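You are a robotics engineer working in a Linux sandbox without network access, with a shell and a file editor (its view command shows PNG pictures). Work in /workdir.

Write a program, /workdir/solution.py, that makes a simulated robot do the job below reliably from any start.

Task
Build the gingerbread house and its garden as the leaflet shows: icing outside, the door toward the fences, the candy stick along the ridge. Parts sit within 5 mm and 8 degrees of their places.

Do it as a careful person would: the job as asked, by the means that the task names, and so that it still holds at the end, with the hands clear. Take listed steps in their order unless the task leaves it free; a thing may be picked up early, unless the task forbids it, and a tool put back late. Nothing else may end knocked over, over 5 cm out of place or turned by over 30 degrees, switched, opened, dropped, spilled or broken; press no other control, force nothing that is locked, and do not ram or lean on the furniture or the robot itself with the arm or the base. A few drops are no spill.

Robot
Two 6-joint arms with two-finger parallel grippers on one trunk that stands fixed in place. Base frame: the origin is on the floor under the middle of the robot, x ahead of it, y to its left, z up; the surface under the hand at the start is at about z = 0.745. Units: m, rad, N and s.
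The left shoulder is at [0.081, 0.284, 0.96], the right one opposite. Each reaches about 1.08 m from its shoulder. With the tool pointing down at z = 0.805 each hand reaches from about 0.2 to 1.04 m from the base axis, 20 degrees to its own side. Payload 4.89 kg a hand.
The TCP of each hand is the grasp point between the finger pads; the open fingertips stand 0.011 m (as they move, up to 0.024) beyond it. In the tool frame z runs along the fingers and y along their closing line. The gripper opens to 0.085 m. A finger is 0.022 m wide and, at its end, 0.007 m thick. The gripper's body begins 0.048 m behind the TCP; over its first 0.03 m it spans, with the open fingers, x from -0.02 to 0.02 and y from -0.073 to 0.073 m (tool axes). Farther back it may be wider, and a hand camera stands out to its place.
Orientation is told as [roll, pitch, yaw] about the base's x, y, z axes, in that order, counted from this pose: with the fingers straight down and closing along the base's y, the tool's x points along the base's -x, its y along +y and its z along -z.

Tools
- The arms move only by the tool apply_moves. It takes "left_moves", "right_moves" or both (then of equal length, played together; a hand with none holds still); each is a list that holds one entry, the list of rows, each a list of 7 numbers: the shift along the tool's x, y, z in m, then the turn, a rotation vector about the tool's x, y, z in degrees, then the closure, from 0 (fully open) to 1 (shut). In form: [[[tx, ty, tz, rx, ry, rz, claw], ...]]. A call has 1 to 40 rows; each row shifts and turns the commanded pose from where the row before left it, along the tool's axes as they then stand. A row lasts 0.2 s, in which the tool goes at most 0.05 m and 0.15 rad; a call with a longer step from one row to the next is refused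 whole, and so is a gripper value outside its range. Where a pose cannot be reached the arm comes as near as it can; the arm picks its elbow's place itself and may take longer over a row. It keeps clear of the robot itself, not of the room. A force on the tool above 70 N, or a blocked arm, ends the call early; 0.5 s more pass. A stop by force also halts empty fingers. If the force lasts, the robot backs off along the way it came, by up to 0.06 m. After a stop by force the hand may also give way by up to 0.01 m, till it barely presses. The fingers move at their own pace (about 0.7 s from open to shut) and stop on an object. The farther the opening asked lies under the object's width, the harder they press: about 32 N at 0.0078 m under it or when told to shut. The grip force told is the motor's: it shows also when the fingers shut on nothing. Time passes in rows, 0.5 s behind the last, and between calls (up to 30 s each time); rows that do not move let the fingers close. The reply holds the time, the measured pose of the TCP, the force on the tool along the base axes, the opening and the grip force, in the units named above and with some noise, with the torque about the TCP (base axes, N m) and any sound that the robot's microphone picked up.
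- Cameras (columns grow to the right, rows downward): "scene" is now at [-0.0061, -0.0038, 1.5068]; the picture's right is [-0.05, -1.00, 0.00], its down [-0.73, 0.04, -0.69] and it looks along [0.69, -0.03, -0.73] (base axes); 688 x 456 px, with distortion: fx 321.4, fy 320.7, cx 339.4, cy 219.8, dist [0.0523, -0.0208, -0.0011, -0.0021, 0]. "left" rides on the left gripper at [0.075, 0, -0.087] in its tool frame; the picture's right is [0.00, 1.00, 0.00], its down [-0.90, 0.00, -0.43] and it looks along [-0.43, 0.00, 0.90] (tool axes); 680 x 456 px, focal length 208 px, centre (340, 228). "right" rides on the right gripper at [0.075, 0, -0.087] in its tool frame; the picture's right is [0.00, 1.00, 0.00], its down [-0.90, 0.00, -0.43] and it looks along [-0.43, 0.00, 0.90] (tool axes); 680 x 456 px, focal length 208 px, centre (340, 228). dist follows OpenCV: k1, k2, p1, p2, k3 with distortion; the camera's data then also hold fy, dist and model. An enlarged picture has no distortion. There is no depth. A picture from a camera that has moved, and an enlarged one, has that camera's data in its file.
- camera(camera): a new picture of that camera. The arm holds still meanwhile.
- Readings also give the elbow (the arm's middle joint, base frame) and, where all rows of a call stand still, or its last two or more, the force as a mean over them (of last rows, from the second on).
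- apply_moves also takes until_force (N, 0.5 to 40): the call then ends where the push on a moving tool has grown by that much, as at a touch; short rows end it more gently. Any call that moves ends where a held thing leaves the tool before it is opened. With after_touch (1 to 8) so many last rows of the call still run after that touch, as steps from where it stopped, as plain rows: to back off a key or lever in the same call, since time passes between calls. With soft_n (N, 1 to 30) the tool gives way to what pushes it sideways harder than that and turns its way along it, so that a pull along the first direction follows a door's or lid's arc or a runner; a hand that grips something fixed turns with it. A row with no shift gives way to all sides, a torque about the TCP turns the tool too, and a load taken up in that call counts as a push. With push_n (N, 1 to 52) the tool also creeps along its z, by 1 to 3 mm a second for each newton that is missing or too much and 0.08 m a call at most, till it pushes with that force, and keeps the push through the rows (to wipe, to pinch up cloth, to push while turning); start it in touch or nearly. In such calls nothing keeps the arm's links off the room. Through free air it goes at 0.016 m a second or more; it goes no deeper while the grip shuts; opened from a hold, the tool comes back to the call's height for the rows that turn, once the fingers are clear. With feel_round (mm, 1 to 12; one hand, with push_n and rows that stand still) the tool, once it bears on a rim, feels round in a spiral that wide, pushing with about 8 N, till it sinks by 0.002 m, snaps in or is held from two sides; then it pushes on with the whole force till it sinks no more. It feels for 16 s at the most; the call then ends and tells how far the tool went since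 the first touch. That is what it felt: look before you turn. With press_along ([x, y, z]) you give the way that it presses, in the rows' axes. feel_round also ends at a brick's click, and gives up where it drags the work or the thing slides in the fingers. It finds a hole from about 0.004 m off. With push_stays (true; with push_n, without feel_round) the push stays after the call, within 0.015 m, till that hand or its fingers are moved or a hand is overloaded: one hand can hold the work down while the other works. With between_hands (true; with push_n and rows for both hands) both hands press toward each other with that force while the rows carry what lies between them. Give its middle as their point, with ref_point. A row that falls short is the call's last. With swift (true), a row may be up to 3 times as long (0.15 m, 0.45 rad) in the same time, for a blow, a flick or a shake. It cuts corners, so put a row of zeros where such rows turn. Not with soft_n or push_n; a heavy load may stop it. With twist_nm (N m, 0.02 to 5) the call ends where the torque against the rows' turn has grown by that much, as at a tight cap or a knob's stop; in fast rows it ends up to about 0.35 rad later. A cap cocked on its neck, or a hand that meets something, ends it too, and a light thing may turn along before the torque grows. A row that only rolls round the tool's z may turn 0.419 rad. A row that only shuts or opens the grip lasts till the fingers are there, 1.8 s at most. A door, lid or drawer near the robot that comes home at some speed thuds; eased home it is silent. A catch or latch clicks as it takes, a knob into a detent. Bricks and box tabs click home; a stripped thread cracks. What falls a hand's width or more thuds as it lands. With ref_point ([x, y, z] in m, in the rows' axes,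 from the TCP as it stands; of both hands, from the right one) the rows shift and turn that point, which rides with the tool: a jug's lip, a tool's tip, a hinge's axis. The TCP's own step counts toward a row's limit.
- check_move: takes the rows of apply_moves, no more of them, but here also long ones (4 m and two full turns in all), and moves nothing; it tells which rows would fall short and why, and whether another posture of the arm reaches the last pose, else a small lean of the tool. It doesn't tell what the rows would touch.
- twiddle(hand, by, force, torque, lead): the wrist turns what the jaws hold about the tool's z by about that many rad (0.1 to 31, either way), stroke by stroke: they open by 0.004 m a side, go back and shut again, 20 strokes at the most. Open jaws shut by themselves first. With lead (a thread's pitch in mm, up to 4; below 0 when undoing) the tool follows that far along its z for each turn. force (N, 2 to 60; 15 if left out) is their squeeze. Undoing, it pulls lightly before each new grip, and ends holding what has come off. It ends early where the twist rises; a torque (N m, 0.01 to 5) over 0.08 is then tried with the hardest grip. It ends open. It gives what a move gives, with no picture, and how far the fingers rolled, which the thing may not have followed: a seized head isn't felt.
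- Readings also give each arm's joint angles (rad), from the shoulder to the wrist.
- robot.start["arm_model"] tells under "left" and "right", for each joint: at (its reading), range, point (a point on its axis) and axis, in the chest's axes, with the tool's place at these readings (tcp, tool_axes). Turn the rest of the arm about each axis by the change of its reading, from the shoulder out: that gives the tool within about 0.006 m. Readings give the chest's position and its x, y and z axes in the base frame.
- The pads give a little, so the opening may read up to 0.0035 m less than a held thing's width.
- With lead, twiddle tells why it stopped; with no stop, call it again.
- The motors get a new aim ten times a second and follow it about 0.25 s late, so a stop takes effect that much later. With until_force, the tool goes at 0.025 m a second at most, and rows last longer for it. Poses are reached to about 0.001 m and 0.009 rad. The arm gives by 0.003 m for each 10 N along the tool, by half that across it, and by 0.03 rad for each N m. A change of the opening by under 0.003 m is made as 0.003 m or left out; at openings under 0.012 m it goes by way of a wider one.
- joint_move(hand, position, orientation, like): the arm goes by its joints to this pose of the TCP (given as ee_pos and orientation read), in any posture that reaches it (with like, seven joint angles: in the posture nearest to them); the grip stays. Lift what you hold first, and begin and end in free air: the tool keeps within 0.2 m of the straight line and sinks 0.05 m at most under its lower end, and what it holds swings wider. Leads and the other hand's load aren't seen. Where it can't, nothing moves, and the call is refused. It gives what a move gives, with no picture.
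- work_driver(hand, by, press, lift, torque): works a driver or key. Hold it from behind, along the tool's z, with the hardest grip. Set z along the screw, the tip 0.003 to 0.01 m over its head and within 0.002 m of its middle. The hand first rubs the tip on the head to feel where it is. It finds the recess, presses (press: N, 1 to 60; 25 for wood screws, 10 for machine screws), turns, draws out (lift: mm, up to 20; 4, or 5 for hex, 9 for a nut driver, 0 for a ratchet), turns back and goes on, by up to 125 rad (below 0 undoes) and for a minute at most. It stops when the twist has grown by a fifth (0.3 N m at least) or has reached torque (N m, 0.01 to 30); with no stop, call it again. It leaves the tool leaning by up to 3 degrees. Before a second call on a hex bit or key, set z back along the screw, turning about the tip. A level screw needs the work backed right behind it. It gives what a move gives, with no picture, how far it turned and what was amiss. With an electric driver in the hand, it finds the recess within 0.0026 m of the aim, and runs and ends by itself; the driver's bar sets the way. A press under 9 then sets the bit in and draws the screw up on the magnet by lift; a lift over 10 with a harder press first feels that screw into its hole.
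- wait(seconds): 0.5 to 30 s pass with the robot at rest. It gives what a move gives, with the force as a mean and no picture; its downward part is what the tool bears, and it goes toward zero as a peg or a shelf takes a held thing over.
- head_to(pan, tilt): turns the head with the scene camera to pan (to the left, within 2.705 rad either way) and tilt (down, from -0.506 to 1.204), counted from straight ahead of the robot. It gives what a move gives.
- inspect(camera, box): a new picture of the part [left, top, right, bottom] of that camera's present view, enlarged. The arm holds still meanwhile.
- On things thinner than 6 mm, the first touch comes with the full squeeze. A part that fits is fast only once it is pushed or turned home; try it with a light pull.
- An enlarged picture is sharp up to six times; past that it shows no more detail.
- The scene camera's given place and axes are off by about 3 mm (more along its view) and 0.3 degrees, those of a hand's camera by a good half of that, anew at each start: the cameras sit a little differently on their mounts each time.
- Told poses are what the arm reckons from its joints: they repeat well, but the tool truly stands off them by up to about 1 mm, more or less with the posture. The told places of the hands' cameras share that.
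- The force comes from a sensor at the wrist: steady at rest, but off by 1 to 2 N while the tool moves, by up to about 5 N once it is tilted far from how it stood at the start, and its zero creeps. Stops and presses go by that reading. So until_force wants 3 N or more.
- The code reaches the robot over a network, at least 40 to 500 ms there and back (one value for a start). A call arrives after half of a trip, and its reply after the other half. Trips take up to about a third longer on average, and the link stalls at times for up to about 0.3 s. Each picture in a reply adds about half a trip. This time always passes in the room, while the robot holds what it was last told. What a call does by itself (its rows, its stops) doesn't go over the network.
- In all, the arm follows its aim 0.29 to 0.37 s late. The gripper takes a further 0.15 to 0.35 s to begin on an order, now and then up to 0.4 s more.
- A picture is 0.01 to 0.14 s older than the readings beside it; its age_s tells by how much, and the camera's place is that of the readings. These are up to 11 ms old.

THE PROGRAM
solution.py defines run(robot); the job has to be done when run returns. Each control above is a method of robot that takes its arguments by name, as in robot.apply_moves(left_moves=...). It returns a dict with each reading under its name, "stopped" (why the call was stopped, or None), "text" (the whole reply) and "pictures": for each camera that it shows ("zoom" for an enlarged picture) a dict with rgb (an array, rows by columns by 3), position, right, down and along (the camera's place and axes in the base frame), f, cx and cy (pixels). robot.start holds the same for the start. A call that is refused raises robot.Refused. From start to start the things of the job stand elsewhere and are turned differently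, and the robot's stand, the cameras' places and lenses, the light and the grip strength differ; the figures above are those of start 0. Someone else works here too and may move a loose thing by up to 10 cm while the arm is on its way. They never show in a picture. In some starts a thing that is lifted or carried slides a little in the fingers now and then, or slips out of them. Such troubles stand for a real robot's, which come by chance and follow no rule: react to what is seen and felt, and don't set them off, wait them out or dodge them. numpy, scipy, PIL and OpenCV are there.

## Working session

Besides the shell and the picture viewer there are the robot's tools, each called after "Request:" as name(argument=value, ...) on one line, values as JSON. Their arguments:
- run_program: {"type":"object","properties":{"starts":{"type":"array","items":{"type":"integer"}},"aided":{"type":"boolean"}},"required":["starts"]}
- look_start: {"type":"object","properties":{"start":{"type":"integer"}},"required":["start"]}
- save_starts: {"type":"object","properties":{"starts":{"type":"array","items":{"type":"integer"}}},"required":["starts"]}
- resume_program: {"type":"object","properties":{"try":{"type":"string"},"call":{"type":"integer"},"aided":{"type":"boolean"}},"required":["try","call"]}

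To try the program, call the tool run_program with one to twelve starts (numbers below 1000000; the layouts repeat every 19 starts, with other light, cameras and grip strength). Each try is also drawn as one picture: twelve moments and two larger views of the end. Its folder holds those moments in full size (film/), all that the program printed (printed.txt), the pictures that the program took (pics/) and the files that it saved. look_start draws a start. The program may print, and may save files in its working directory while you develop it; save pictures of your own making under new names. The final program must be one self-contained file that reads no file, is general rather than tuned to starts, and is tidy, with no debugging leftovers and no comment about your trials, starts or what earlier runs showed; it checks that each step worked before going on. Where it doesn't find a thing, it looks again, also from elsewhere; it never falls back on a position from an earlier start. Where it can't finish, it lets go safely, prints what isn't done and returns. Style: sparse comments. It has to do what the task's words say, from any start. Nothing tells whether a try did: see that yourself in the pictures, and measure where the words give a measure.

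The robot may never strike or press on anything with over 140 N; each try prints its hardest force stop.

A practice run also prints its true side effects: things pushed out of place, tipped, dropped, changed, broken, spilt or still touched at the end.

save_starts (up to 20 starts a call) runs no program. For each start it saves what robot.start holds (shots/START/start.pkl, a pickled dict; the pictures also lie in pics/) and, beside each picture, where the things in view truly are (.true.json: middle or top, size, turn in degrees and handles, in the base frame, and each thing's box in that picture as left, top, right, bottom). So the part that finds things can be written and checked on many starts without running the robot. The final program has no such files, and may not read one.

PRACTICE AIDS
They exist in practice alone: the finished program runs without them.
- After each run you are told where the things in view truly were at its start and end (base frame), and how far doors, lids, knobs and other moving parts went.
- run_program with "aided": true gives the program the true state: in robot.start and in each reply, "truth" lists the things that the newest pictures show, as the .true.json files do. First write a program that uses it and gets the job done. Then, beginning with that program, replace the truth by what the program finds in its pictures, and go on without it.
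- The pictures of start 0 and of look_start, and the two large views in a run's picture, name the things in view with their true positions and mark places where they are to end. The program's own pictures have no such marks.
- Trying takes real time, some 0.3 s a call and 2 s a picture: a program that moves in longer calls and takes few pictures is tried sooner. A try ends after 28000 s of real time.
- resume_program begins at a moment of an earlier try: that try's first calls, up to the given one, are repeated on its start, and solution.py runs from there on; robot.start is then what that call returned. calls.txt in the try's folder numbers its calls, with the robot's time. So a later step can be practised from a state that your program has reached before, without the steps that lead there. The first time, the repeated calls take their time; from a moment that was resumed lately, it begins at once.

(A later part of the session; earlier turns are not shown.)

```bash
cd /workdir; cat dev/src/c_vision.py
```

```text
# ---------------------------------------------------------------- fitting shapes to pictures

def slack(mm, deg):
    """Expected error of a pose: along and about its three axes."""
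    return np.r_[np.broadcast_to(mm, 3) * MM, np.broadcast_to(deg, 3) * DEG]


class View:
    """One picture, with the parts of the robot that stood in its way."""

    def __init__(self, picture, camera):
        axes = np.array([picture["right"], picture["down"], picture["along"]]).T
        self.told = frame(Rotation.from_matrix(axes).as_matrix(), picture["position"])
        self.camera, self.pose, self.error = camera, self.told @ camera.pose, slack(0.25, 0.04)
        self.f, self.centre = picture["f"], np.array([picture["cx"], picture["cy"]]) - 0.5
        self.rgb = cv2.GaussianBlur(np.asarray(picture["rgb"], np.float32) / camera.cast, (0, 0), 0.8)
        self.size = np.array(self.rgb.shape[1::-1])
        self.hands, self.balls, self.closed = [], np.zeros((0, 4)), {}

    def project(self, points):
        q = carry(inv(self.pose), points)
        return self.centre + self.f * q[..., :2] / np.maximum(q[..., 2:], 1e-3)

    def rays(self, uv):
        uv = np.asarray(uv, float)
        return unit(np.append((uv - self.centre) / self.f, np.ones_like(uv[..., :1]), -1)) @ self.pose[:3, :3].T

    def at_height(self, uv, z):
        d, eye = self.rays(uv), self.pose[:3, 3]
        return eye + d * (z - eye[2]) / np.minimum(d[..., 2:], -1e-3)

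    def shows(self, uv, margin=2):
        return ((uv > margin) & (uv < self.size - 1 - margin)).all(-1)

    def colours(self, uv):
        grid = np.asarray(uv, np.float32).reshape(len(uv), -1, 2)
        found = cv2.remap(self.rgb, grid, None, cv2.INTER_LINEAR, borderMode=cv2.BORDER_REPLICATE)
        return found.reshape(*uv.shape[:-1], 3)

    def pixels_per_mm(self, point):
        return self.f * MM / np.linalg.norm(point - self.pose[:3, 3])

    def gingerbread(self, point):
        """The picture's brownness, with the icing of things as far off as the point filled in."""
        size = 2 * int(np.clip(3.5 * self.pixels_per_mm(point), 2, 12)) + 1
        if size not in self.closed:
            self.closed[size] = cv2.morphologyEx(brownness(self.rgb).astype(np.float32), cv2.MORPH_CLOSE, disc(size))
        return self.closed[size]

    def covered_by(self, bodies):
        covered = np.zeros(self.rgb.shape[:2], np.uint8)
        for body in [*bodies, *self.hands]:
            tris = carry(body.pose, body.shape.tris)
            tris = tris[(carry(inv(self.pose), tris)[..., 2] > 0.01).all(1)]
            for triangle in self.project(tris).round().astype(np.int32):
                cv2.fillConvexPoly(covered, triangle, 1)
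        return cv2.dilate(covered, np.ones((5, 5))) > 0

    def sees(self, points, blockers):
        eye = self.pose[:3, 3]
        seen = self.shows(self.project(points), 3) & ((points - eye) @ self.pose[:3, 2] > 0.02)
        seen[seen] = ~hidden(eye, points[seen], [*blockers, *self.hands], self.balls)
        return seen


def disc(pixels):
    return cv2.getStructuringElement(cv2.MORPH_ELLIPSE, (int(pixels) | 1,) * 2)


def brownness(rgb):
    """1 for gingerbread, -0.6 for the table, whose brown is paler but deepens in the shade, -1 for all else."""
    r, g, b = np.moveaxis(np.log(rgb + 4), -1, 0)
    depth = r - g + 0.15 * (np.maximum(r, 4.4) - 5.1)
    return np.where((r - g > 0.2) & (r - g < 0.95) & (g - b > 0.25), np.clip((depth - 0.35) / 0.05, -0.6, 1), -1)


def has_colour(rgb, colour):
    r, g, b = np.moveaxis(np.log(rgb + 4), -1, 0)
    rg, gb = r - g, g - b
    if colour == "red":
        return (rg > 0.62) & (gb < 0.28)
    if colour == "green":
        return (rg < -0.22) & (gb > 0.18)
    if colour == "brown":
        return brownness(rgb) > 0
    if colour == "pink":
        return (rg > 0.17) & (gb < 0.3 * rg) & (r > np.log(70))
    if colour == "blue":
        return (rg + gb < 0) & (rg > -0.3)
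    return (abs(rg) < 0.17) & (abs(gb) < 0.19) & (g > np.log(70))


class Body:
    """A shape at a pose, with the error that the pose may have about a pivot in its own frame."""

    def __init__(self, shape, pose, error=slack(0, 0), pivot=None):
        self.shape, self.pose, self.error = shape, pose, error
        self.pivot = np.eye(4) if pivot is None else pivot
        self.score, self.count, self.spread = 0.0, 0, error

    @property
    def middle(self):
        return carry(self.pose, self.shape.middle)

    @property
    def corners(self):
        return carry(self.pose, self.shape.corners)


def hidden(eye, points, bodies, balls=np.zeros((0, 4))):
    rays = points - eye
    ranges, centres = np.linalg.norm(rays, axis=1), balls[:, :3] - eye
    nearest = np.clip(unit(rays) @ centres.T, 0, ranges[:, None])[..., None] * unit(rays)[:, None]
    out = (np.linalg.norm(nearest - centres, axis=2) < balls[:, 3]).any(1)
    for body in bodies:
        middle = body.middle - eye
        near = np.flatnonzero(~out & (np.linalg.norm(np.cross(rays, middle), axis=1) < body.shape.radius * ranges))
        if len(near):
            tris = carry(body.pose, body.shape.tris) - eye
            tris = tris[np.einsum("ij,ij->i", body.shape.facing @ body.pose[:3, :3].T, tris[:, 0]) < -1e-5]
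            tris = tris[abs(np.linalg.det(tris)) > 1e-14]
            w = np.einsum("nk,tkj->jnt", rays[near], np.linalg.inv(tris), optimize=True)
            out[near] = ((w.min(0) >= 0) & (w.sum(0) > 1 + 0.8 * MM / ranges[near, None])).any(1)
    return out


def edge_samples(view, body, blockers, spacing):
    """Points on the body's edges that the view shows, their normals in the picture, and tones."""
    eye = carry(inv(body.pose), view.pose[:3, 3])
    a, b, n1, n2, inward, tone, flags = body.shape.edges.transpose(1, 0, 2)
    sight = unit(eye - (a + b) / 2)
    f1, f2 = (n1 * sight).sum(1), (n2 * sight).sum(1)
    outline = f1 * f2 < 0
    crease = (np.minimum(f1, f2) > 0.12) & (flags[:, :2].any(1))
    ends = np.stack([carry(body.pose, a), carry(body.pose, b)])
    length = np.linalg.norm(np.diff(view.project(ends), axis=0)[0], axis=1)
    ahead = (carry(inv(view.pose), ends)[..., 2] > 0.02).all(0)
    count = np.where((outline | crease) & ahead & (length > 2.5), np.clip(length / spacing, 1, 80).round(), 0)
    e = np.repeat(np.arange(len(a)), count.astype(int))
    t = (np.arange(len(e)) - np.searchsorted(e, e) + 0.5) / count[e]
    local = a[e] + t[:, None] * (b - a)[e]
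    keep = view.sees(carry(body.pose, local), blockers)
    e, local = e[keep], local[keep]

    # A rounded edge shows where the line of sight grazes it, or at the middle of its rounding.
    out = unit(n1 + n2)[e]
    graze = unit(np.cross((b - a)[e], eye - local))
    graze *= np.sign((graze * out).sum(1))[:, None]
    depth = 1 / np.maximum((out * n1[e]).sum(1), 0.7)
    local = local + flags[e, 2:] * (np.where(outline[e, None], graze, out) - out * depth[:, None])

    uv = view.project(carry(body.pose, local))
    along = unit(view.project(carry(body.pose, local + 1e-4 * unit(b - a)[e])) - uv)
    normal = np.c_[-along[:, 1], along[:, 0]]
    side = view.project(carry(body.pose, local + 1e-4 * unit(inward[e]))) - uv
    normal *= np.where((normal * side).sum(1) < 0, -1, 1)[:, None]
    return carry(body.pose, local), uv, normal, tone[e] * (outline[e] | (flags[e, 0] > 0))[:, None]


def edge_strength(view, uv, normal, tone, reach):
    """How strongly the picture changes across each sample's edge, from -reach to reach pixels."""
    steps = np.arange(-reach - 1, reach + 2)[None, :, None]
    along = np.c_[normal[:, 1], -normal[:, 0]][:, None]
    lanes = [view.colours(uv[:, None] + steps * normal[:, None] + k * along) for k in (-1.5, 0, 1.5)]
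    profile = sum(lanes) / 3
    change = (profile[:, 2:] - profile[:, :-2]) / 2
    strength = np.linalg.norm(change, axis=2)
    strength -= 0.7 * np.linalg.norm(lanes[2] - lanes[0], axis=2)[:, 1:-1] / 3
    agree = (unit(change) * unit(tone)[:, None]).sum(2)
    strength *= np.where(tone.any(1)[:, None], np.clip(0.4 + 3 * agree, 0, 1), 1)
    return np.maximum(strength, 0)


def edge_peaks(strength):
    """Offsets and weights (0 to 1) of the local maxima; the weight is 0 where there is none."""
    lo, mid, hi = strength[:, :-2], strength[:, 1:-1], strength[:, 2:]
    curve = np.minimum(lo - 2 * mid + hi, -1e-6)
    offset = np.arange(mid.shape[1]) - mid.shape[1] // 2 + np.clip((lo - hi) / (2 * curve), -0.5, 0.5)
    return offset, ((mid >= lo) & (mid > hi)) * np.clip((mid - 1.5) / (mid + 6), 0, 1)


def pixel_rates(view, points, normal, pivot):
    """Pixels along the normals per unit twist of the points about the pivot."""
    q = carry(inv(view.pose), points)
    g = np.c_[normal, -(normal * q[:, :2]).sum(1) / q[:, 2]] * (view.f / q[:, 2:])
    g = g @ view.pose[:3, :3].T @ pivot[:3, :3]
    return np.c_[g, np.cross(carry(inv(pivot), points), g)]


def moved(pose, pivot, twist):
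    return pivot @ to_pose(twist) @ inv(pivot) @ pose


def search(views, body, blockers):
    """The twist within the body's error at which its edges meet the pictures' edges best."""
    tables = []
    for view in views:
        points, uv, normal, tone = edge_samples(view, body, [body, *blockers], 7)
        if len(uv) > 5:
            pick = np.linspace(0, len(uv) - 1, min(len(uv), 350)).astype(int)
            rates = pixel_rates(view, points[pick], normal[pick], body.pose @ body.pivot) * body.error
            span = np.percentile(np.linalg.norm(rates, axis=1), 80)
            reach = int(np.clip(2.5 * span, 4, 90))
            weights = edge_peaks(edge_strength(view, uv[pick], normal[pick], tone[pick], reach + 1))[1]
            tables.append((rates, np.pad(weights, ((0, 0), (1, 1))), span))
    if not tables:
        return np.zeros(6)
    rng = np.random.default_rng(0)
    tries = rng.normal(size=(4000, 6))
    for scale in (0.3, 0.2, 0.12, 0.07, 0.04):
        score, total = 0, 0
        for rates, weights, span in tables:
            width = max(1, int(round(span * scale)))
            table = sum(maximum_filter1d(weights, 2 * w + 1, axis=1) for w in (width, width // 2))
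            table[:, [0, -1]] = table.mean()
            index = np.clip((tries @ rates.T).round().astype(int) + table.shape[1] // 2, 0, table.shape[1] - 1)
            score = score + table[np.arange(len(table)), index].sum(1)
            total += len(table)
        best = tries[np.argsort(0.004 * (tries ** 2).sum(1) - score / total)[:60]]
        tries = np.vstack([best, np.repeat(best, 25, 0) + scale * rng.normal(size=(1500, 6))])
    return best[0] * body.error


def refine(views, bodies, blockers=(), cameras=(), first=(), widths=(2.5, 1.6, 1.0, 0.8)):
    """Moves the bodies, the views and the cameras' mounts, each within its error, till the edges agree."""
    things = [*bodies, *cameras, *views]
    span = {thing: slice(6 * k, 6 * k + 6) for k, thing in enumerate(things)}
    starts = {thing: thing.pose for thing in things}
    pivots = {**starts, **{body: body.pose @ body.pivot for body in bodies}}
    error = np.concatenate([thing.error for thing in things]) + 1e-9
    x = np.r_[first, np.zeros(len(error) - len(first))]
    info = np.diag(error ** -2)

    def place():
        for thing in things:
            thing.pose = moved(starts[thing], pivots[thing], x[span[thing]])
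        for view in views:
            if view.camera in cameras:
                view.pose = view.pose @ to_pose(x[span[view.camera]])

    for width in widths:
        place()
        rows = []
        for view in views:
            for k, body in enumerate(bodies):
                points, uv, normal, tone = edge_samples(view, body, [*bodies, *blockers], 5)
                if len(uv):
                    rates = np.zeros((len(uv), len(x)))
                    rates[:, span[body]] = pixel_rates(view, points, normal, pivots[body])
                    rates[:, span[view]] = -pixel_rates(view, points, normal, pivots[view])
                    if view.camera in cameras:
                        rates[:, span[view.camera]] = rates[:, span[view]]
                    grain = np.hypot(0.8, 0.2 * MM * view.f / np.linalg.norm(points - view.pose[:3, 3], axis=1))
                    peaks = edge_peaks(edge_strength(view, uv, normal, tone, int(5 * width) + 2))
                    rows.append((rates, *peaks, grain, np.full(len(uv), k)))
        if not rows:
            break
        rates, offset, weight, grain, owner = (np.concatenate(column) for column in zip(*rows))
        step = np.zeros(len(x))
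        for _ in range(8):
            miss = (offset - (rates @ step)[:, None]) / grain[:, None]
            match = weight * np.exp(-0.5 * (miss / width) ** 2)
            pick = np.arange(len(match)), match.argmax(1)
            w = match[pick] / (2 * grain) ** 2
            info = rates.T @ (rates * w[:, None]) + np.diag(error ** -2)
            pull = rates.T @ (w * offset[pick]) - x / error ** 2
            step = error * np.linalg.solve(info * np.outer(error, error), pull * error)
        x += step
        agree = (weight > 0.12) & (abs(miss) < 1.3)
        for k, body in enumerate(bodies):
            body.count = int((owner == k).sum())
            body.score = agree[owner == k].any(1).sum() / max(body.count, 8)
    place()
    spread = error * np.sqrt(np.diag(np.linalg.inv(info * np.outer(error, error))))
    for body in bodies:
        body.spread = spread[span[body]]


def locate(views, body, blockers=()):
    """Fits one body, leaving the views where they are."""
    fixed = [copy(view) for view in views]
    for view in fixed:
        view.error = slack(0.1, 0.015)
    refine(fixed, [body], blockers, first=search(views, body, blockers))
    return body


def colour_match(views, body, blockers=()):
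    """The share of the body's visible surface that has its colour, averaged over its colours."""
    local, owner = body.shape.surface
    pick = np.random.default_rng(0).permutation(len(local))[:900]
    points, owner = carry(body.pose, local[pick]), owner[pick]
    facing, colours = body.shape.facing[owner] @ body.pose[:3, :3].T, body.shape.colours[owner]
    hits = {}
    for view in views:
        seen = (facing * unit(view.pose[:3, 3] - points)).sum(1) > 0.25
        seen[seen] = view.sees(points[seen], [body, *blockers])
        for colour in set(colours[seen]):
            uv = view.project(points[seen & (colours == colour)])
            if colour == "brown":
                found = view.gingerbread(body.middle)[tuple(uv.round().astype(int).T[::-1])] > -0.2
            else:
                found = has_colour(view.colours(uv), colour)
            hits.setdefault(colour, []).extend(found)
    shares = [np.mean(found) for found in hits.values() if len(found) > 3]
    return np.mean(shares) if shares else 0.0


def silhouette_poses(views, shape, point, known, ground):
    """Poses near a point, turned any way, in which a shape covers most of the gingerbread that is not known."""
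    rng = np.random.default_rng(0)
    layers = []
    for view in views:
        layer = view.gingerbread(point) * ~view.covered_by(known)
        layers.append(np.pad(cv2.GaussianBlur(layer, (0, 0), view.pixels_per_mm(point)), 1))

    def worth(turns, middles, samples):
        local, owner = shape.surface
        pick, R = rng.permutation(len(local))[:samples], turns.as_matrix()
        points = (local[pick] - shape.middle) @ R.transpose(0, 2, 1) + middles[:, None]
        sunk = np.clip((ground(points) - points[..., 2]) / (3 * MM), 0, 1)
        total = -0.5 * sunk.mean(1)
        for view, layer in zip(views, layers):
            u, v = np.clip(view.project(points).round().astype(int) + 1, 0, view.size + 1).transpose(2, 0, 1)
            shown = np.maximum(unit(view.pose[:3, 3] - point) @ R @ shape.facing[owner[pick]].T, 0)
            total += (layer[v, u] * shown * (1 - sunk)).mean(1) / len(views)
        return total

    turns, middles = Rotation.random(8000, random_state=0), point + rng.normal(size=(8000, 3)) * 0.01
    values = worth(turns, middles, 120)
    for scale in 0.8 ** np.arange(12):
        parent = np.repeat(np.argsort(-values)[:int(16 + 90 * scale ** 2)], 30)
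        steps = rng.normal(size=(len(parent), 6)) * slack(4, 10) * scale
        steps[::30] = 0
        turns, middles = Rotation.from_rotvec(steps[:, 3:]) * turns[parent], middles[parent] + steps[:, :3]
        values = worth(turns, middles, int(120 / scale ** 0.7))
        best = values.reshape(-1, 30).argmax(1) + np.arange(0, len(parent), 30)
        turns, middles, values = turns[best], middles[best], values[best]
    return [frame(R, middle) @ shift(-shape.middle) for R, middle in zip(turns.as_matrix(), middles)]


class Camera:
    """Its pose is the correction from where the camera is told to be to where it is."""

    def __init__(self, robot, name, picture, arms):
        self.robot, self.name, self.arms = robot, name, arms
        self.arm = next((arm for arm in arms if arm.name == name), None)
        self.pose, self.cast = np.eye(4), np.ones(3, np.float32)
        self.error = slack((2, 2, 2.5), 0.2) if self.arm else slack((3, 3, 5), 0.3)
        self.whole = View(picture, self)
        self.mount = inv(self.arm.pose) @ self.whole.told if self.arm else None

    def balance(self, views, base):
        """Scales the colours so that the base's top is the same white for every camera."""
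        top = carry(base.pose, np.mgrid[-0.11:0.11:0.01, -0.09:0.09:0.01, 0.01:0.011].reshape(3, -1).T)
        rgb = np.vstack([view.colours(view.project(top))[view.sees(top, [])] for view in views])
        cast = np.percentile(rgb, 65, axis=0).astype(np.float32) / 215
        self.cast = self.cast * cast
        for view in views:
            view.rgb /= cast

    def look(self, points):
        """An enlarged picture that takes in the points."""
        if self.arm:
            self.whole.pose = self.arm.pose @ self.mount
        size = self.whole.size
        uv = np.clip(self.whole.project(points), 0, size)
        half = np.clip(max(np.ptp(uv, axis=0) / size) * 0.53, 1 / 12, 0.5) * size
        centre = np.clip((uv.min(0) + uv.max(0)) / 2, half, size - half)
        box = [int(round(side)) for side in (*(centre - half), *(centre + half))]
        picture = self.robot.inspect(camera=self.name, box=box)["pictures"]["zoom"]
        view = View(picture, self)
        view.hands = [Body(gripper_shape(round(arm.width / 0.004) * 0.004, arm is not self.arm), arm.pose)
                      for arm in self.arms]
        view.balls = np.vstack([arm.balls(arm.pose) for arm in self.arms if arm is not self.arm])
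        return view
```

```bash
cd /workdir; cat dev/src/d_arm.py
```

```text
# ---------------------------------------------------------------- an arm

UPPER_ARM, FOREARM, WRIST_ASIDE, WRIST_LINK, HAND = 0.425, 0.392, 0.134, 0.1, 0.242
STRETCH, SPIN, OPEN = 0.811, 2.98, 0.085


class Trouble(Exception):
    """A step did not go as planned."""


class Mishap(Trouble):
    """A step failed that may work when it is done another way."""


class Arm:
    """A posture is the wrist's place, then its pitch, its sideways bend and its spin."""

    def __init__(self, robot, name):
        self.robot, self.name = robot, name
        self.side = 1 if name == "left" else -1
        self.shoulder = np.array([0.06, 0.42 * self.side, 0.96])
        self.home = at(490, 440 * self.side, 1100, 26 * self.side) @ turn(X, -32 * DEG * self.side) @ DOWN
        self.read(robot.start)
        self.opening, self.load, self.grasp, self.hold = OPEN, None, None, None

    def read(self, reply):
        angles, position = reply[self.name + "_orientation"], reply[self.name + "_ee_pos"]
        self.pose = frame(Rotation.from_euler("xyz", angles).as_matrix(), position) @ DOWN
        self.width = reply[self.name + "_grip_width"]
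        self.squeeze = reply[self.name + "_grip_force"]
        self.force = np.array(reply.get(self.name + "_mean force", reply[self.name + "_ft_force"]))

    def axes(self, wrist):
        x, y, _ = wrist - self.shoulder
        pan = np.arctan2(y, x) + self.side * np.arcsin(min(WRIST_ASIDE / np.hypot(x, y), 1))
        return np.array([np.cos(pan), np.sin(pan), 0]), np.array([-np.sin(pan), np.cos(pan), 0])

    def posture(self, T):
        x, z = T[:3, 0], T[:3, 2]
        wrist = T[:3, 3] - HAND * z
        out, across = self.axes(wrist)
        link = unit(np.cross(z, across))
        return np.r_[wrist, np.arctan2(-link[2], link @ out), np.arccos(np.clip(z @ across, -1, 1)),
                     np.arctan2(x @ np.cross(link, z), -x @ link)]

    def pose_of(self, q):
        out, across = self.axes(q[:3])
        link = np.cos(q[3]) * out - np.sin(q[3]) * Z
        z = np.cos(q[4]) * across + np.sin(q[4]) * np.cross(across, link)
        x = np.sin(q[5]) * np.cross(link, z) - np.cos(q[5]) * link
        return frame(np.c_[x, np.cross(z, x), z], q[:3] + HAND * z)

    def span(self, q):
        """From the shoulder to the forearm's end: outward and upward."""
        v = q[:3] - self.shoulder
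        return np.array([v @ self.axes(q[:3])[0] - WRIST_LINK * np.cos(q[3]), v[2] + WRIST_LINK * np.sin(q[3])])

    def spare(self, T):
        """Reach to spare at a pose; negative where the arm cannot take it."""
        q = self.posture(T)
        span = self.span(q)
        if abs(q[5]) > SPIN or not 0.3 < q[4] < 2.8 or not -2.0 < q[3] < 1.1 or span[0] < 0.2:
            return -1.0
        return STRETCH - np.linalg.norm(span)

    def drawn_in(self, q, spare=0.002):
        """The posture, moved toward the shoulder as far as the reach asks."""
        q = q.copy()
        for _ in range(3):
            out, up = self.span(q)
            excess = out - np.sqrt(max((STRETCH - spare) ** 2 - up ** 2, 0.1))
            q[:3] -= max(excess, 0) * unit((q[:3] - self.shoulder) * (1, 1, 0))
        return q

    def balls(self, T):
        """Centres and radii of balls that fill the arm from its elbow to its hand."""
        q = self.posture(T)
        out, across = self.axes(q[:3])
        inward, span = -self.side * across, self.span(q)
        reach = min(np.linalg.norm(span), STRETCH)
        lean = np.arctan2(*span) - np.arccos((UPPER_ARM ** 2 + reach ** 2 - FOREARM ** 2) / (2 * UPPER_ARM * reach))
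        elbow = self.shoulder + UPPER_ARM * (np.sin(lean) * out + np.cos(lean) * Z)
        end = self.shoulder + span[0] * out + span[1] * Z
        knee = end + WRIST_ASIDE * inward
        link, z = unit(q[:3] - knee), T[:3, 2]
        links = [(elbow, end, 14), (end - 0.03 * inward, knee, 6), (knee - 0.03 * link, q[:3], 5),
                 (q[:3] - 0.03 * z, q[:3] + 0.08 * z, 5)]
        centres = np.vstack([np.linspace(a, b, count) for a, b, count in links])
        return np.c_[centres, np.full(len(centres), 0.05)]

    def follow(self, poses, **options):
        """Plays the poses as rows; tells whether a stop ended them early."""
        claw = float(np.clip(1 - self.opening / OPEN, 0, 1))
        for k in range(0, len(poses), 40):
            way = [self.pose] + poses[k:k + 40]
            steps = [to_twist(inv(a) @ b) for a, b in zip(way, way[1:])]
            rows = [[*map(float, d[:3]), *map(float, d[3:] / DEG), claw] for d in steps]
            reply = self.robot.apply_moves(**{self.name + "_moves": [rows]}, **options)
            self.read(reply)
            log(self, reply, options)  # DEV
            if reply["stopped"]:
                return True
            distance, angle = gap(way[-1], self.pose)
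            if any("out of reach" in key for key in reply) or distance > 0.012 or angle > 0.05:
                raise Mishap("the arm fell short")
        return False

    def go(self, T, step=0.04, **options):
        return self.follow(line(self.pose, T, step), **options)

    def lower(self, T, point, step, up=Z, **options):
        """Brings a point of the tool over its place at pose T, and down to it; small turns would jolt it."""
        way = carry(T, point) - carry(self.pose, point)
        down = (way @ up) * up
        across = int(np.linalg.norm(way - down) / 0.004) + 1
        n = max(int(np.linalg.norm(down) / step) + 1, across)
        shifts = [(way - down) * min(k / across, 1) + down * min(k / n, 1) for k in range(1, n + 4)]
        return self.follow([shift(by) @ self.pose for by in shifts], **options)

    def rise(self, height, step=0.004, up=Z):
        return self.go(self.pose_of(self.drawn_in(self.posture(shift(up * height) @ self.pose), 0)), step)

    def turn_to(self, T, within=0.009):
        if gap(self.pose, T)[1] > within:
            self.go(T, 0.008, until_force=5)

    def grip(self, opening):
        self.opening = opening
        self.follow([self.pose])

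    def pinch(self, grasp):
        """Closes on a part. A biscuit is dented by the full squeeze, so the grip on it is tightened by steps."""
        self.grip(grasp.width if grasp.force else grasp.squeeze)
        for k in range(9 if grasp.force else 0):
            self.grip(min(grasp.width + 0.004, OPEN))
            self.grip(grasp.squeeze - (0.12 * k + 0.03 * k ** 2) * MM)
            if self.squeeze > grasp.force:
                return

    def release(self):
        self.load = self.hold = None
        self.grip(self.grasp.release)

    def holds(self):
        if self.squeeze < 0.7:
            self.read(self.robot.wait(seconds=0.5))
        return self.squeeze >= 0.7

    def sweep(self, postures):
        """Poses along straight lines between postures, short enough for rows."""
        poses = []
        for a, b in zip(postures, postures[1:]):
            fine = [self.pose_of(a + (b - a) * t) for t in np.linspace(0, 1, 7)]
            worst = np.max([gap(A, B) for A, B in zip(fine, fine[1:])], axis=0) * 6
            n = int(np.ceil(max(worst / (0.042, 0.13)) - 0.02))
            poses += [self.pose_of(a + (b - a) * k / n) for k in range(1, n + 1)]
        return poses
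```

```bash
cd /workdir; cat dev/src/e_world.py
```

```text
# ---------------------------------------------------------------- what stands where

CELL = 4 * MM
GRID = np.stack(np.meshgrid(np.arange(0.3, 1.15, CELL), np.arange(-0.8, 0.7, CELL)), -1)
COUNTS = {kind: sum(kind == other for other, _ in SLOTS["base"]) for kind, _ in SLOTS["base"]}
ICED = {"gable": (26, 14, 80), "side": (34, 14, 50), "roof": (30, -58, 58)}
HEAD_OVER_HEELS = at(0, 0, 55) @ turn(Y, np.pi)

# The colours that give loose parts away; for each, the least width of a blob and its least and most area in mm.
GIVEAWAYS = [("roof", "green"), ("lollipop", "red"), ("candy", "pink")] + [(kind, "brown") for kind in (*OUTLINES, "roof")]
BLOBS = {"red": (2.5, 90, 700), "green": (2.5, 70, 600), "pink": (1, 40, 700), "brown": (4, 200, 12000)}


def plan_view(views, z):
    points = np.dstack([GRID, np.full(GRID.shape[:2], z)])
    rgb = np.zeros(points.shape, np.float32)
    for view in views:
        uv = view.project(points)
        rgb[view.shows(uv)] = view.colours(uv)[view.shows(uv)]
    return rgb


def matches(layer, patches, yaws, count):
    """The best places of a pattern of rectangles (x0, x1, y0, y1, weight) in a plan view."""
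    half = int(max(np.hypot(max(-x0, x1), max(-y0, y1)) for x0, x1, y0, y1, _ in patches) * MM / CELL)
    padded = np.pad(layer.astype(np.float32), half)
    cells = np.stack(np.meshgrid(*[np.arange(-half, half + 1) * CELL / MM] * 2), -1)
    scores = []
    for yaw in yaws:
        x, y = np.moveaxis(cells @ turn(Z, yaw * DEG)[:2, :2], -1, 0)
        pattern = np.zeros(x.shape, np.float32)
        for x0, x1, y0, y1, weight in patches:
            pattern[(x > x0) & (x < x1) & (y > y0) & (y < y1)] = weight
        scores.append(cv2.matchTemplate(padded, pattern / pattern[pattern > 0].sum(), cv2.TM_CCORR))
    best, which, found = np.max(scores, 0), np.argmax(scores, 0), []
    for _ in range(count):
        k = np.unravel_index(best.argmax(), best.shape)
        found.append(shift(*GRID[k], FLOOR) @ turn(Z, yaws[which[k]] * DEG))
        best[np.linalg.norm(GRID - GRID[k], axis=2) < 0.2] = -np.inf
    return found


def around(centre, radius, low, high):
    return np.array([(centre[0] + x, centre[1] + y, z) for x in (-radius, radius) for y in (-radius, radius)
                     for z in (low, high)])


def level(T):
    return shift(*T[:2, 3], FLOOR) @ turn(Z, yaw_of(T))


def likenesses(kind, pose):
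    """The poses in which a part looks the same as at this one."""
    yaws = {"lollipop": range(0, 360, 15), "gable": (0,), "side": (0,)}.get(kind, (0, 180))
    return [pose @ at(0, 0, 0, yaw) for yaw in yaws]


class Part(Body):
    """Its board is the one that it stands in; its goal is the leaflet's place that it fills."""

    def __init__(self, kind, pose, board=None):
        super().__init__(SHAPES[kind], pose)
        self.kind, self.board, self.goal = kind, board, None
        self.mark, self.match, self.studied, self.plain = None, 0.0, False, kind in ICED

    def expect(self, mm, deg):
        """Sets the error of the pose about the part's middle; round parts have none about their axis."""
        self.error = slack(mm, deg) * {"lollipop": (1, 1, 1, 1, 1, 0), "candy": (1, 1, 1, 1, 0, 1)}.get(self.kind, 1)
        self.pivot = shift(0, 0, HEAD_AT) if self.kind == "lollipop" else shift(self.shape.middle)
        return self

    def expect_slot(self):
        if self.kind in ("roof", "candy"):
            return self.expect((0.7, 3, 0.7), 0.8)
        self.expect((0.5, 0.35, 0.2), (1.2, 0.3, 0.5) if self.kind in OUTLINES else (2, 2, 1))
        self.pivot = np.eye(4)
        return self

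    def fit(self, views, blockers):
        locate(views, self, blockers)
        self.match = colour_match(views, self, blockers)
        return self.score + self.match

    def refit(self, views, blockers, errors):
        """Fits within ever wider errors; a wider one has to do clearly better."""
        start, best = self.pose, None
        for error in errors:
            trial = copy(self)
            trial.pose, trial.error = start, error
            trial.fit(views, blockers)
            note('     try', fmt(inv(start) @ trial.pose), round(trial.score, 2), round(trial.match, 2), trial.count)  # DEV
            if best is None or trial.score + trial.match / 3 > best.score + best.match / 3 + 0.04:
                best = trial
        vars(self).update(vars(best))
        return self.seen

    @property
    def seen(self):
        return bool(self.score > 0.72 and self.count > 40 or self.score > 0.45 and self.score + self.match > 1.05)

    def sits_at(self, pose):
        if self.kind in ("lollipop", "candy"):
            axis = 2 if self.kind == "lollipop" else 1
            angle = np.arccos(min(abs(pose[:3, axis] @ self.pose[:3, axis]), 1))
        else:
            angle = min(gap(self.pose, T)[1] for T in likenesses(self.kind, pose))
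        return np.linalg.norm(carry(pose, self.shape.middle) - self.middle) < 3.3 * MM and angle < 6 * DEG

    def read_icing(self, views, blockers):
        """Turns the pose to have the icing upright on the right face, and tells the door from the window."""
        (width, low, high), plate = ICED[self.kind], plate_of(self.kind)
        x, z = np.mgrid[-width:width, low:high].reshape(2, -1)
        faces = {}
        for y in (-4, 4):
            points = carry(self.pose @ plate, np.c_[x, np.full(len(x), y), z] * MM)
            shown = [(view, view.sees(points, [self, *blockers])) for view in views
                     if y * unit(view.pose[:3, 3] - self.middle) @ (self.pose @ plate)[:3, 1] > 1]
            if sum(seen.sum() for _, seen in shown) > 0.35 * len(x):
                rgb = np.vstack([view.colours(view.project(points))[seen] for view, seen in shown])
                icing = rgb[:, 2] > 1.6 * np.median(rgb[:, 2]) + 8
                faces[y] = icing.mean(), rgb, np.concatenate([z[seen] for _, seen in shown])[icing]
                note('icing', self.kind, y, len(rgb), round(faces[y][0], 3), has_colour(rgb, "red").sum(), has_colour(rgb, "green").sum(), icing.any() and round(faces[y][2].mean(), 1))  # DEV
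        if not faces:
            return
        y = max(faces, key=lambda y: faces[y][0])
        share, rgb, heights = faces[y]
        if (y > 0) == (share > 0.04):
            self.pose = self.pose @ plate @ at(0, 0, 0, 180) @ inv(plate)
        self.plain = share <= 0.04
        if self.kind == "side":
            self.mark = "windows"
            if not self.plain and heights.mean() < 27.5:
                self.pose = self.pose @ HEAD_OVER_HEELS
        elif self.kind == "gable" and not self.plain:
            red, green = (has_colour(rgb, colour).sum() for colour in ("red", "green"))
            self.mark = "door" if red > green + 3 else "window" if green > red + 3 else None
            self.plain = not self.mark


class World:
    def __init__(self):
        self.boards, self.leaflet, self.parts, self.last_seen, self.dismissed = {}, None, [], {}, []

    def others(self, part=None):
        return [body for body in (*self.parts, *self.boards.values()) if body is not part]

    def missing(self, kind):
        return COUNTS[kind] - sum(part.kind == kind for part in self.parts)

    def forget(self, part):
        self.parts.remove(part)
        self.last_seen[part.kind] = part.pose

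    def strays(self):
        """The parts that are on the base but not in their places."""
        base = self.boards["base"]
        return [part for part in self.parts
                if not part.goal and (abs(carry(inv(base.pose), part.middle)) < base.shape.half + Z).all()]

    def open_goals(self):
        """What is left of the first step that is not done."""
        left = ([goal for goal in step if all(part.goal is not goal for part in self.parts)] for step in STEPS)
        return next((goals for goals in left if goals), [])

    def move_board(self, board, before):
        for part in self.parts:
            if part.board is board:
                part.pose = board.pose @ inv(before) @ part.pose

    def track(self, views, board, mm, watching=()):
        """Refits a board near its known place, and sets the watching views by it; tells whether it is there."""
        before, blockers = board.pose, self.others(board)
        trial = Body(board.shape, level(before), slack((mm, mm, 0.5), (0.1, 0.1, mm * 0.3)))
        score = locate(views, trial, blockers).score
        for view in watching:
            seen = locate([view], Body(board.shape, trial.pose, slack((3, 3, 0.7), (0.05, 0.05, 0.2))), blockers)
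            view.pose = trial.pose @ inv(seen.pose) @ view.pose
        refine([*views, *watching], [trial], blockers, widths=(1.6, 1.0, 0.8))
        note('  board', fmt(inv(before) @ trial.pose), round(trial.score, 2), trial.count, *[fmt(inv(v.told @ v.camera.pose) @ v.pose)[[0, 1, 3, 4]] for v in watching])  # DEV
        there = max(score, trial.score) > 0.66
        if there:
            board.pose = trial.pose
            self.move_board(board, before)
        return there

    def find_boards(self, views, names):
        rgb = plan_view(views, FLOOR + 0.004)
        bright = rgb[..., 1] > 0.75 * np.percentile(rgb[..., 1], 98.5)
        white, blue = has_colour(rgb, "white"), has_colour(rgb, "blue") & ~bright
        for name in names:
            if name == "base":
                pattern = [(-145, 145, -120, 120, -1.5), (-127, 127, -102, 102, 1)]
                places = matches(white & bright, pattern, np.arange(0, 180, 3), 2)
            else:
                pattern = [(-145, 145, -150, 150, -1.5), (-127, 127, -132, 132, 1)]
                places = matches(blue, pattern + [(*rail, -1) for rail in RAILS[name]], np.arange(0, 360, 3), 3)
            fits = [Body(SHAPES[name], T @ at(0, 0, 0, yaw), slack((6, 6, 3 * (not self.parts)), (0, 0, 1.5)))
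                    for T in places for yaw in (0, 180)]
            board = self.boards.get(name)
            standing = [(part.shape, inv(board.pose) @ part.pose) for part in self.parts if board and part.board is board]
            if not self.parts and name != "base":
                standing = [(SHAPES[kind], place) for kind, place in SLOTS[name] if kind in OUTLINES]
            for fit in fits:
                locate(views[1:], fit, [Body(shape, fit.pose @ place) for shape, place in standing])
            best = max(fits, key=lambda fit: fit.score * min(fit.count / 200, 1))
            note('board', name, fmt(best.pose), np.array([f.score for f in fits]))  # DEV
            if best.score < 0.55:
                raise Trouble(f"the {name} was not found")
            board = self.boards.setdefault(name, best)
            before, board.pose = board.pose, best.pose
            self.move_board(board, before)
        place, = matches(white, [(-240, 240, -25, 50, -1), (-215, 215, 0, 50, 1)], np.arange(-135, -44, 3), 1)
        self.leaflet = locate(views[:1], Body(SHAPES["leaflet"], place, slack((10, 8, 0), (0, 0, 2))))
        note('leaflet', fmt(self.leaflet.pose), self.leaflet.score)  # DEV

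    def spots(self, views, colour):
        """Blobs of a colour that no known part accounts for, the largest first."""
        (thinnest, least, most), found = BLOBS[colour], []
        for view in views:
            scale = view.pixels_per_mm(view.at_height(view.centre, TABLE))
            mask = (has_colour(view.rgb, colour) & ~view.covered_by([*self.parts, self.leaflet])).astype(np.uint8)
            mask = cv2.morphologyEx(mask, cv2.MORPH_OPEN, disc(thinnest * scale))
            count, labels = cv2.connectedComponents(cv2.dilate(mask, disc((22 if colour == "pink" else 10) * scale)))
            for label in range(1, count):
                pixels = np.argwhere((labels == label) & (mask > 0))[:, ::-1]
                area, point = len(pixels) / scale ** 2, view.at_height(pixels.mean(0), FLOOR + 0.01)
                point = view.at_height(pixels.mean(0), self.ground(point[None])[0] + (0.016 if colour == "green" else 0.01))
                if least < area < most and 0.44 < point[0] < 1.05 and abs(point[1]) < 0.7:
                    found.append((area, view, point))
        return [(view, point) for _, view, point in sorted(found, key=lambda spot: -spot[0])]

    def ground(self, points):
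        """The height of the table, or of a board on it, under each point."""
        height = np.full(points.shape[:-1], TABLE)
        for board in self.boards.values():
            local = carry(inv(board.pose), points)
            for place, half in board.shape.boxes if (abs(local[..., :2]) < 0.14).all(-1).any() else ():
                over = (abs(local[..., 0] - place[0, 3]) < half[0]) & (abs(local[..., 1] - place[1, 3]) < half[1])
                height[over] = np.maximum(height[over], FLOOR + place[2, 3] + half[2])
        return height

    def guesses(self, kind, colour, views, point, known):
        """Poses that a loose part may have whose blob is at a point."""
        if colour == "brown":
            poses, error = silhouette_poses(views, SHAPES[kind], point, known, self.ground), (1.5, 3)
        else:
            lying, error = {
                "lollipop": (turn(Y, 94 * DEG) @ shift(0, 0, -HEAD_AT), (2.5, 7)),
                "roof": (at(0, 0, -16), ((2, 2, 1.5), (2, 2, 4))),
                "candy": (np.eye(4), ((3, 14, 4), (4, 0, 5)))}[kind]
            pitches = (0, -30, -60, 25) if kind == "lollipop" and len(views) > 1 else (0,)
            yaws = range(0, 360, 20) if kind == "lollipop" else range(0, 180, 10)
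            poses = [shift(point) @ turn(Z, yaw * DEG) @ turn(Y, pitch * DEG) @ lying for yaw in yaws for pitch in pitches]
        return [Part(kind, pose).expect(*error) for pose in poses]

    def rethink(self, part, views):
        """Fits a part afresh that has been fitted poorly."""
        colour = {"lollipop": "red", "candy": "pink"}.get(part.kind, "brown")
        known, blockers = [other for other in self.parts if other is not part], self.others(part)
        guesses = self.guesses(part.kind, colour, views, (part.pose @ part.pivot)[:3, 3], known)
        best = max(guesses, key=lambda guess: guess.fit(views, blockers))
        best.refit(views, blockers, [best.expect(*error).error for error in ((1, 1.5), (3.5, 6))])
        note('  rethink', part.kind, round(part.score, 2), round(part.match, 2), '->', round(best.score, 2), round(best.match, 2), fmt(inv(part.pose) @ best.pose))  # DEV
        if best.score + best.match > part.score + part.match + 0.05:
            part.pose, part.score, part.match, part.count = best.pose, best.score, best.match, best.count
            part.plain = part.kind in ICED

    def review(self, views, held):
        """Forgets the parts that are gone, and notices what has shifted on top of the house."""
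        self.dismissed = []
        for part in [part for part in self.parts if part not in held]:
            trial, on_top = Part(part.kind, part.pose), part.goal and part.kind in ("roof", "candy")
            errors = [trial.expect(*error).error for error in ((1, 1), (4, 5))[:2 if on_top else 1]]
            trial.refit(views, self.others(part), errors)
            note('still', part.kind, round(trial.score, 2), round(trial.match, 2), trial.count)  # DEV
            part.studied = part.studied and not part.plain
            if trial.count > 25 and (trial.score + trial.match < 0.6 if part.goal else not trial.seen):
                self.forget(part)
            elif on_top and trial.seen and not trial.sits_at(part.pose):
                part.pose, part.board, part.studied = trial.pose, None, False

    def find_parts(self, views):
        """Adds the parts that the views show and that are not known yet: in slots, then loose ones."""
        for name in ("rack", "tray", "base"):
            board = self.boards[name]
            guesses = [Part(kind, board.pose @ place, board).expect_slot() for kind, place in SLOTS[name]
                       if all(gap(part.pose, board.pose @ place)[0] > 0.01 for part in self.parts)]
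            for part in sorted(guesses, key=lambda part: part.middle[0]):
                if self.missing(part.kind) > 0:
                    part.fit(views, self.others())
                    note('slot', name, part.kind, round(part.score, 2), round(part.match, 2), part.count)  # DEV
                    self.parts += [part] * part.seen
        for kind, colour in GIVEAWAYS:
            tried = []
            for view, point in self.spots(views, colour) if self.missing(kind) > 0 else ():
                if (self.missing(kind) > 0 and len(tried) < (5 if colour == "brown" else 12)
                        and all(np.linalg.norm(point - other) > 0.02 for other in tried * (colour == "brown"))
                        and not hidden(view.pose[:3, 3], point[None], self.parts)[0]):
                    tried.append(point)
                    used = views if colour == "brown" else [view]
                    guesses = self.guesses(kind, colour, used, point, self.parts)
                    best = max(guesses, key=lambda part: part.fit(used, self.others()))
                    best.expect(1.5, 3).fit(views, self.others())
                    note('loose', kind, colour, point / MM, best.middle / MM, best.pose[:3, 2], round(best.score, 2), round(best.match, 2), best.count)  # DEV
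                    known = any(other.kind == kind and other.sits_at(best.pose) for other in self.dismissed)
                    if best.seen and not known and (colour != "brown" or best.score > 0.58):
                        self.parts.append(best)
        self.sort_out(views)

    def sort_out(self, views):
        """Reads the walls' icing, and notes which of the leaflet's places are filled."""
        for part in self.parts:
            if part.plain:
                part.read_icing(views, self.others(part))
            if part.plain and part.kind == "side":
                before = self.last_seen.get("side", part.pose)
                part.pose = max(part.pose, part.pose @ HEAD_OVER_HEELS, key=lambda T: T[2, 2] + T[:3, 0] @ before[:3, 0] / 2)
        for part in self.parts:
            if part.kind == "gable" and part.plain:
                taken = [other.mark for other in self.parts if other.kind == "gable" and not other.plain]
                part.mark = {"door": "window", "window": "door"}[taken[0]] if taken else None
            part.goal = next((goal for step in STEPS for goal in step if goal[:2] == (part.kind, part.mark)
                              and part.sits_at(self.boards["base"].pose @ goal[2])), None)
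```

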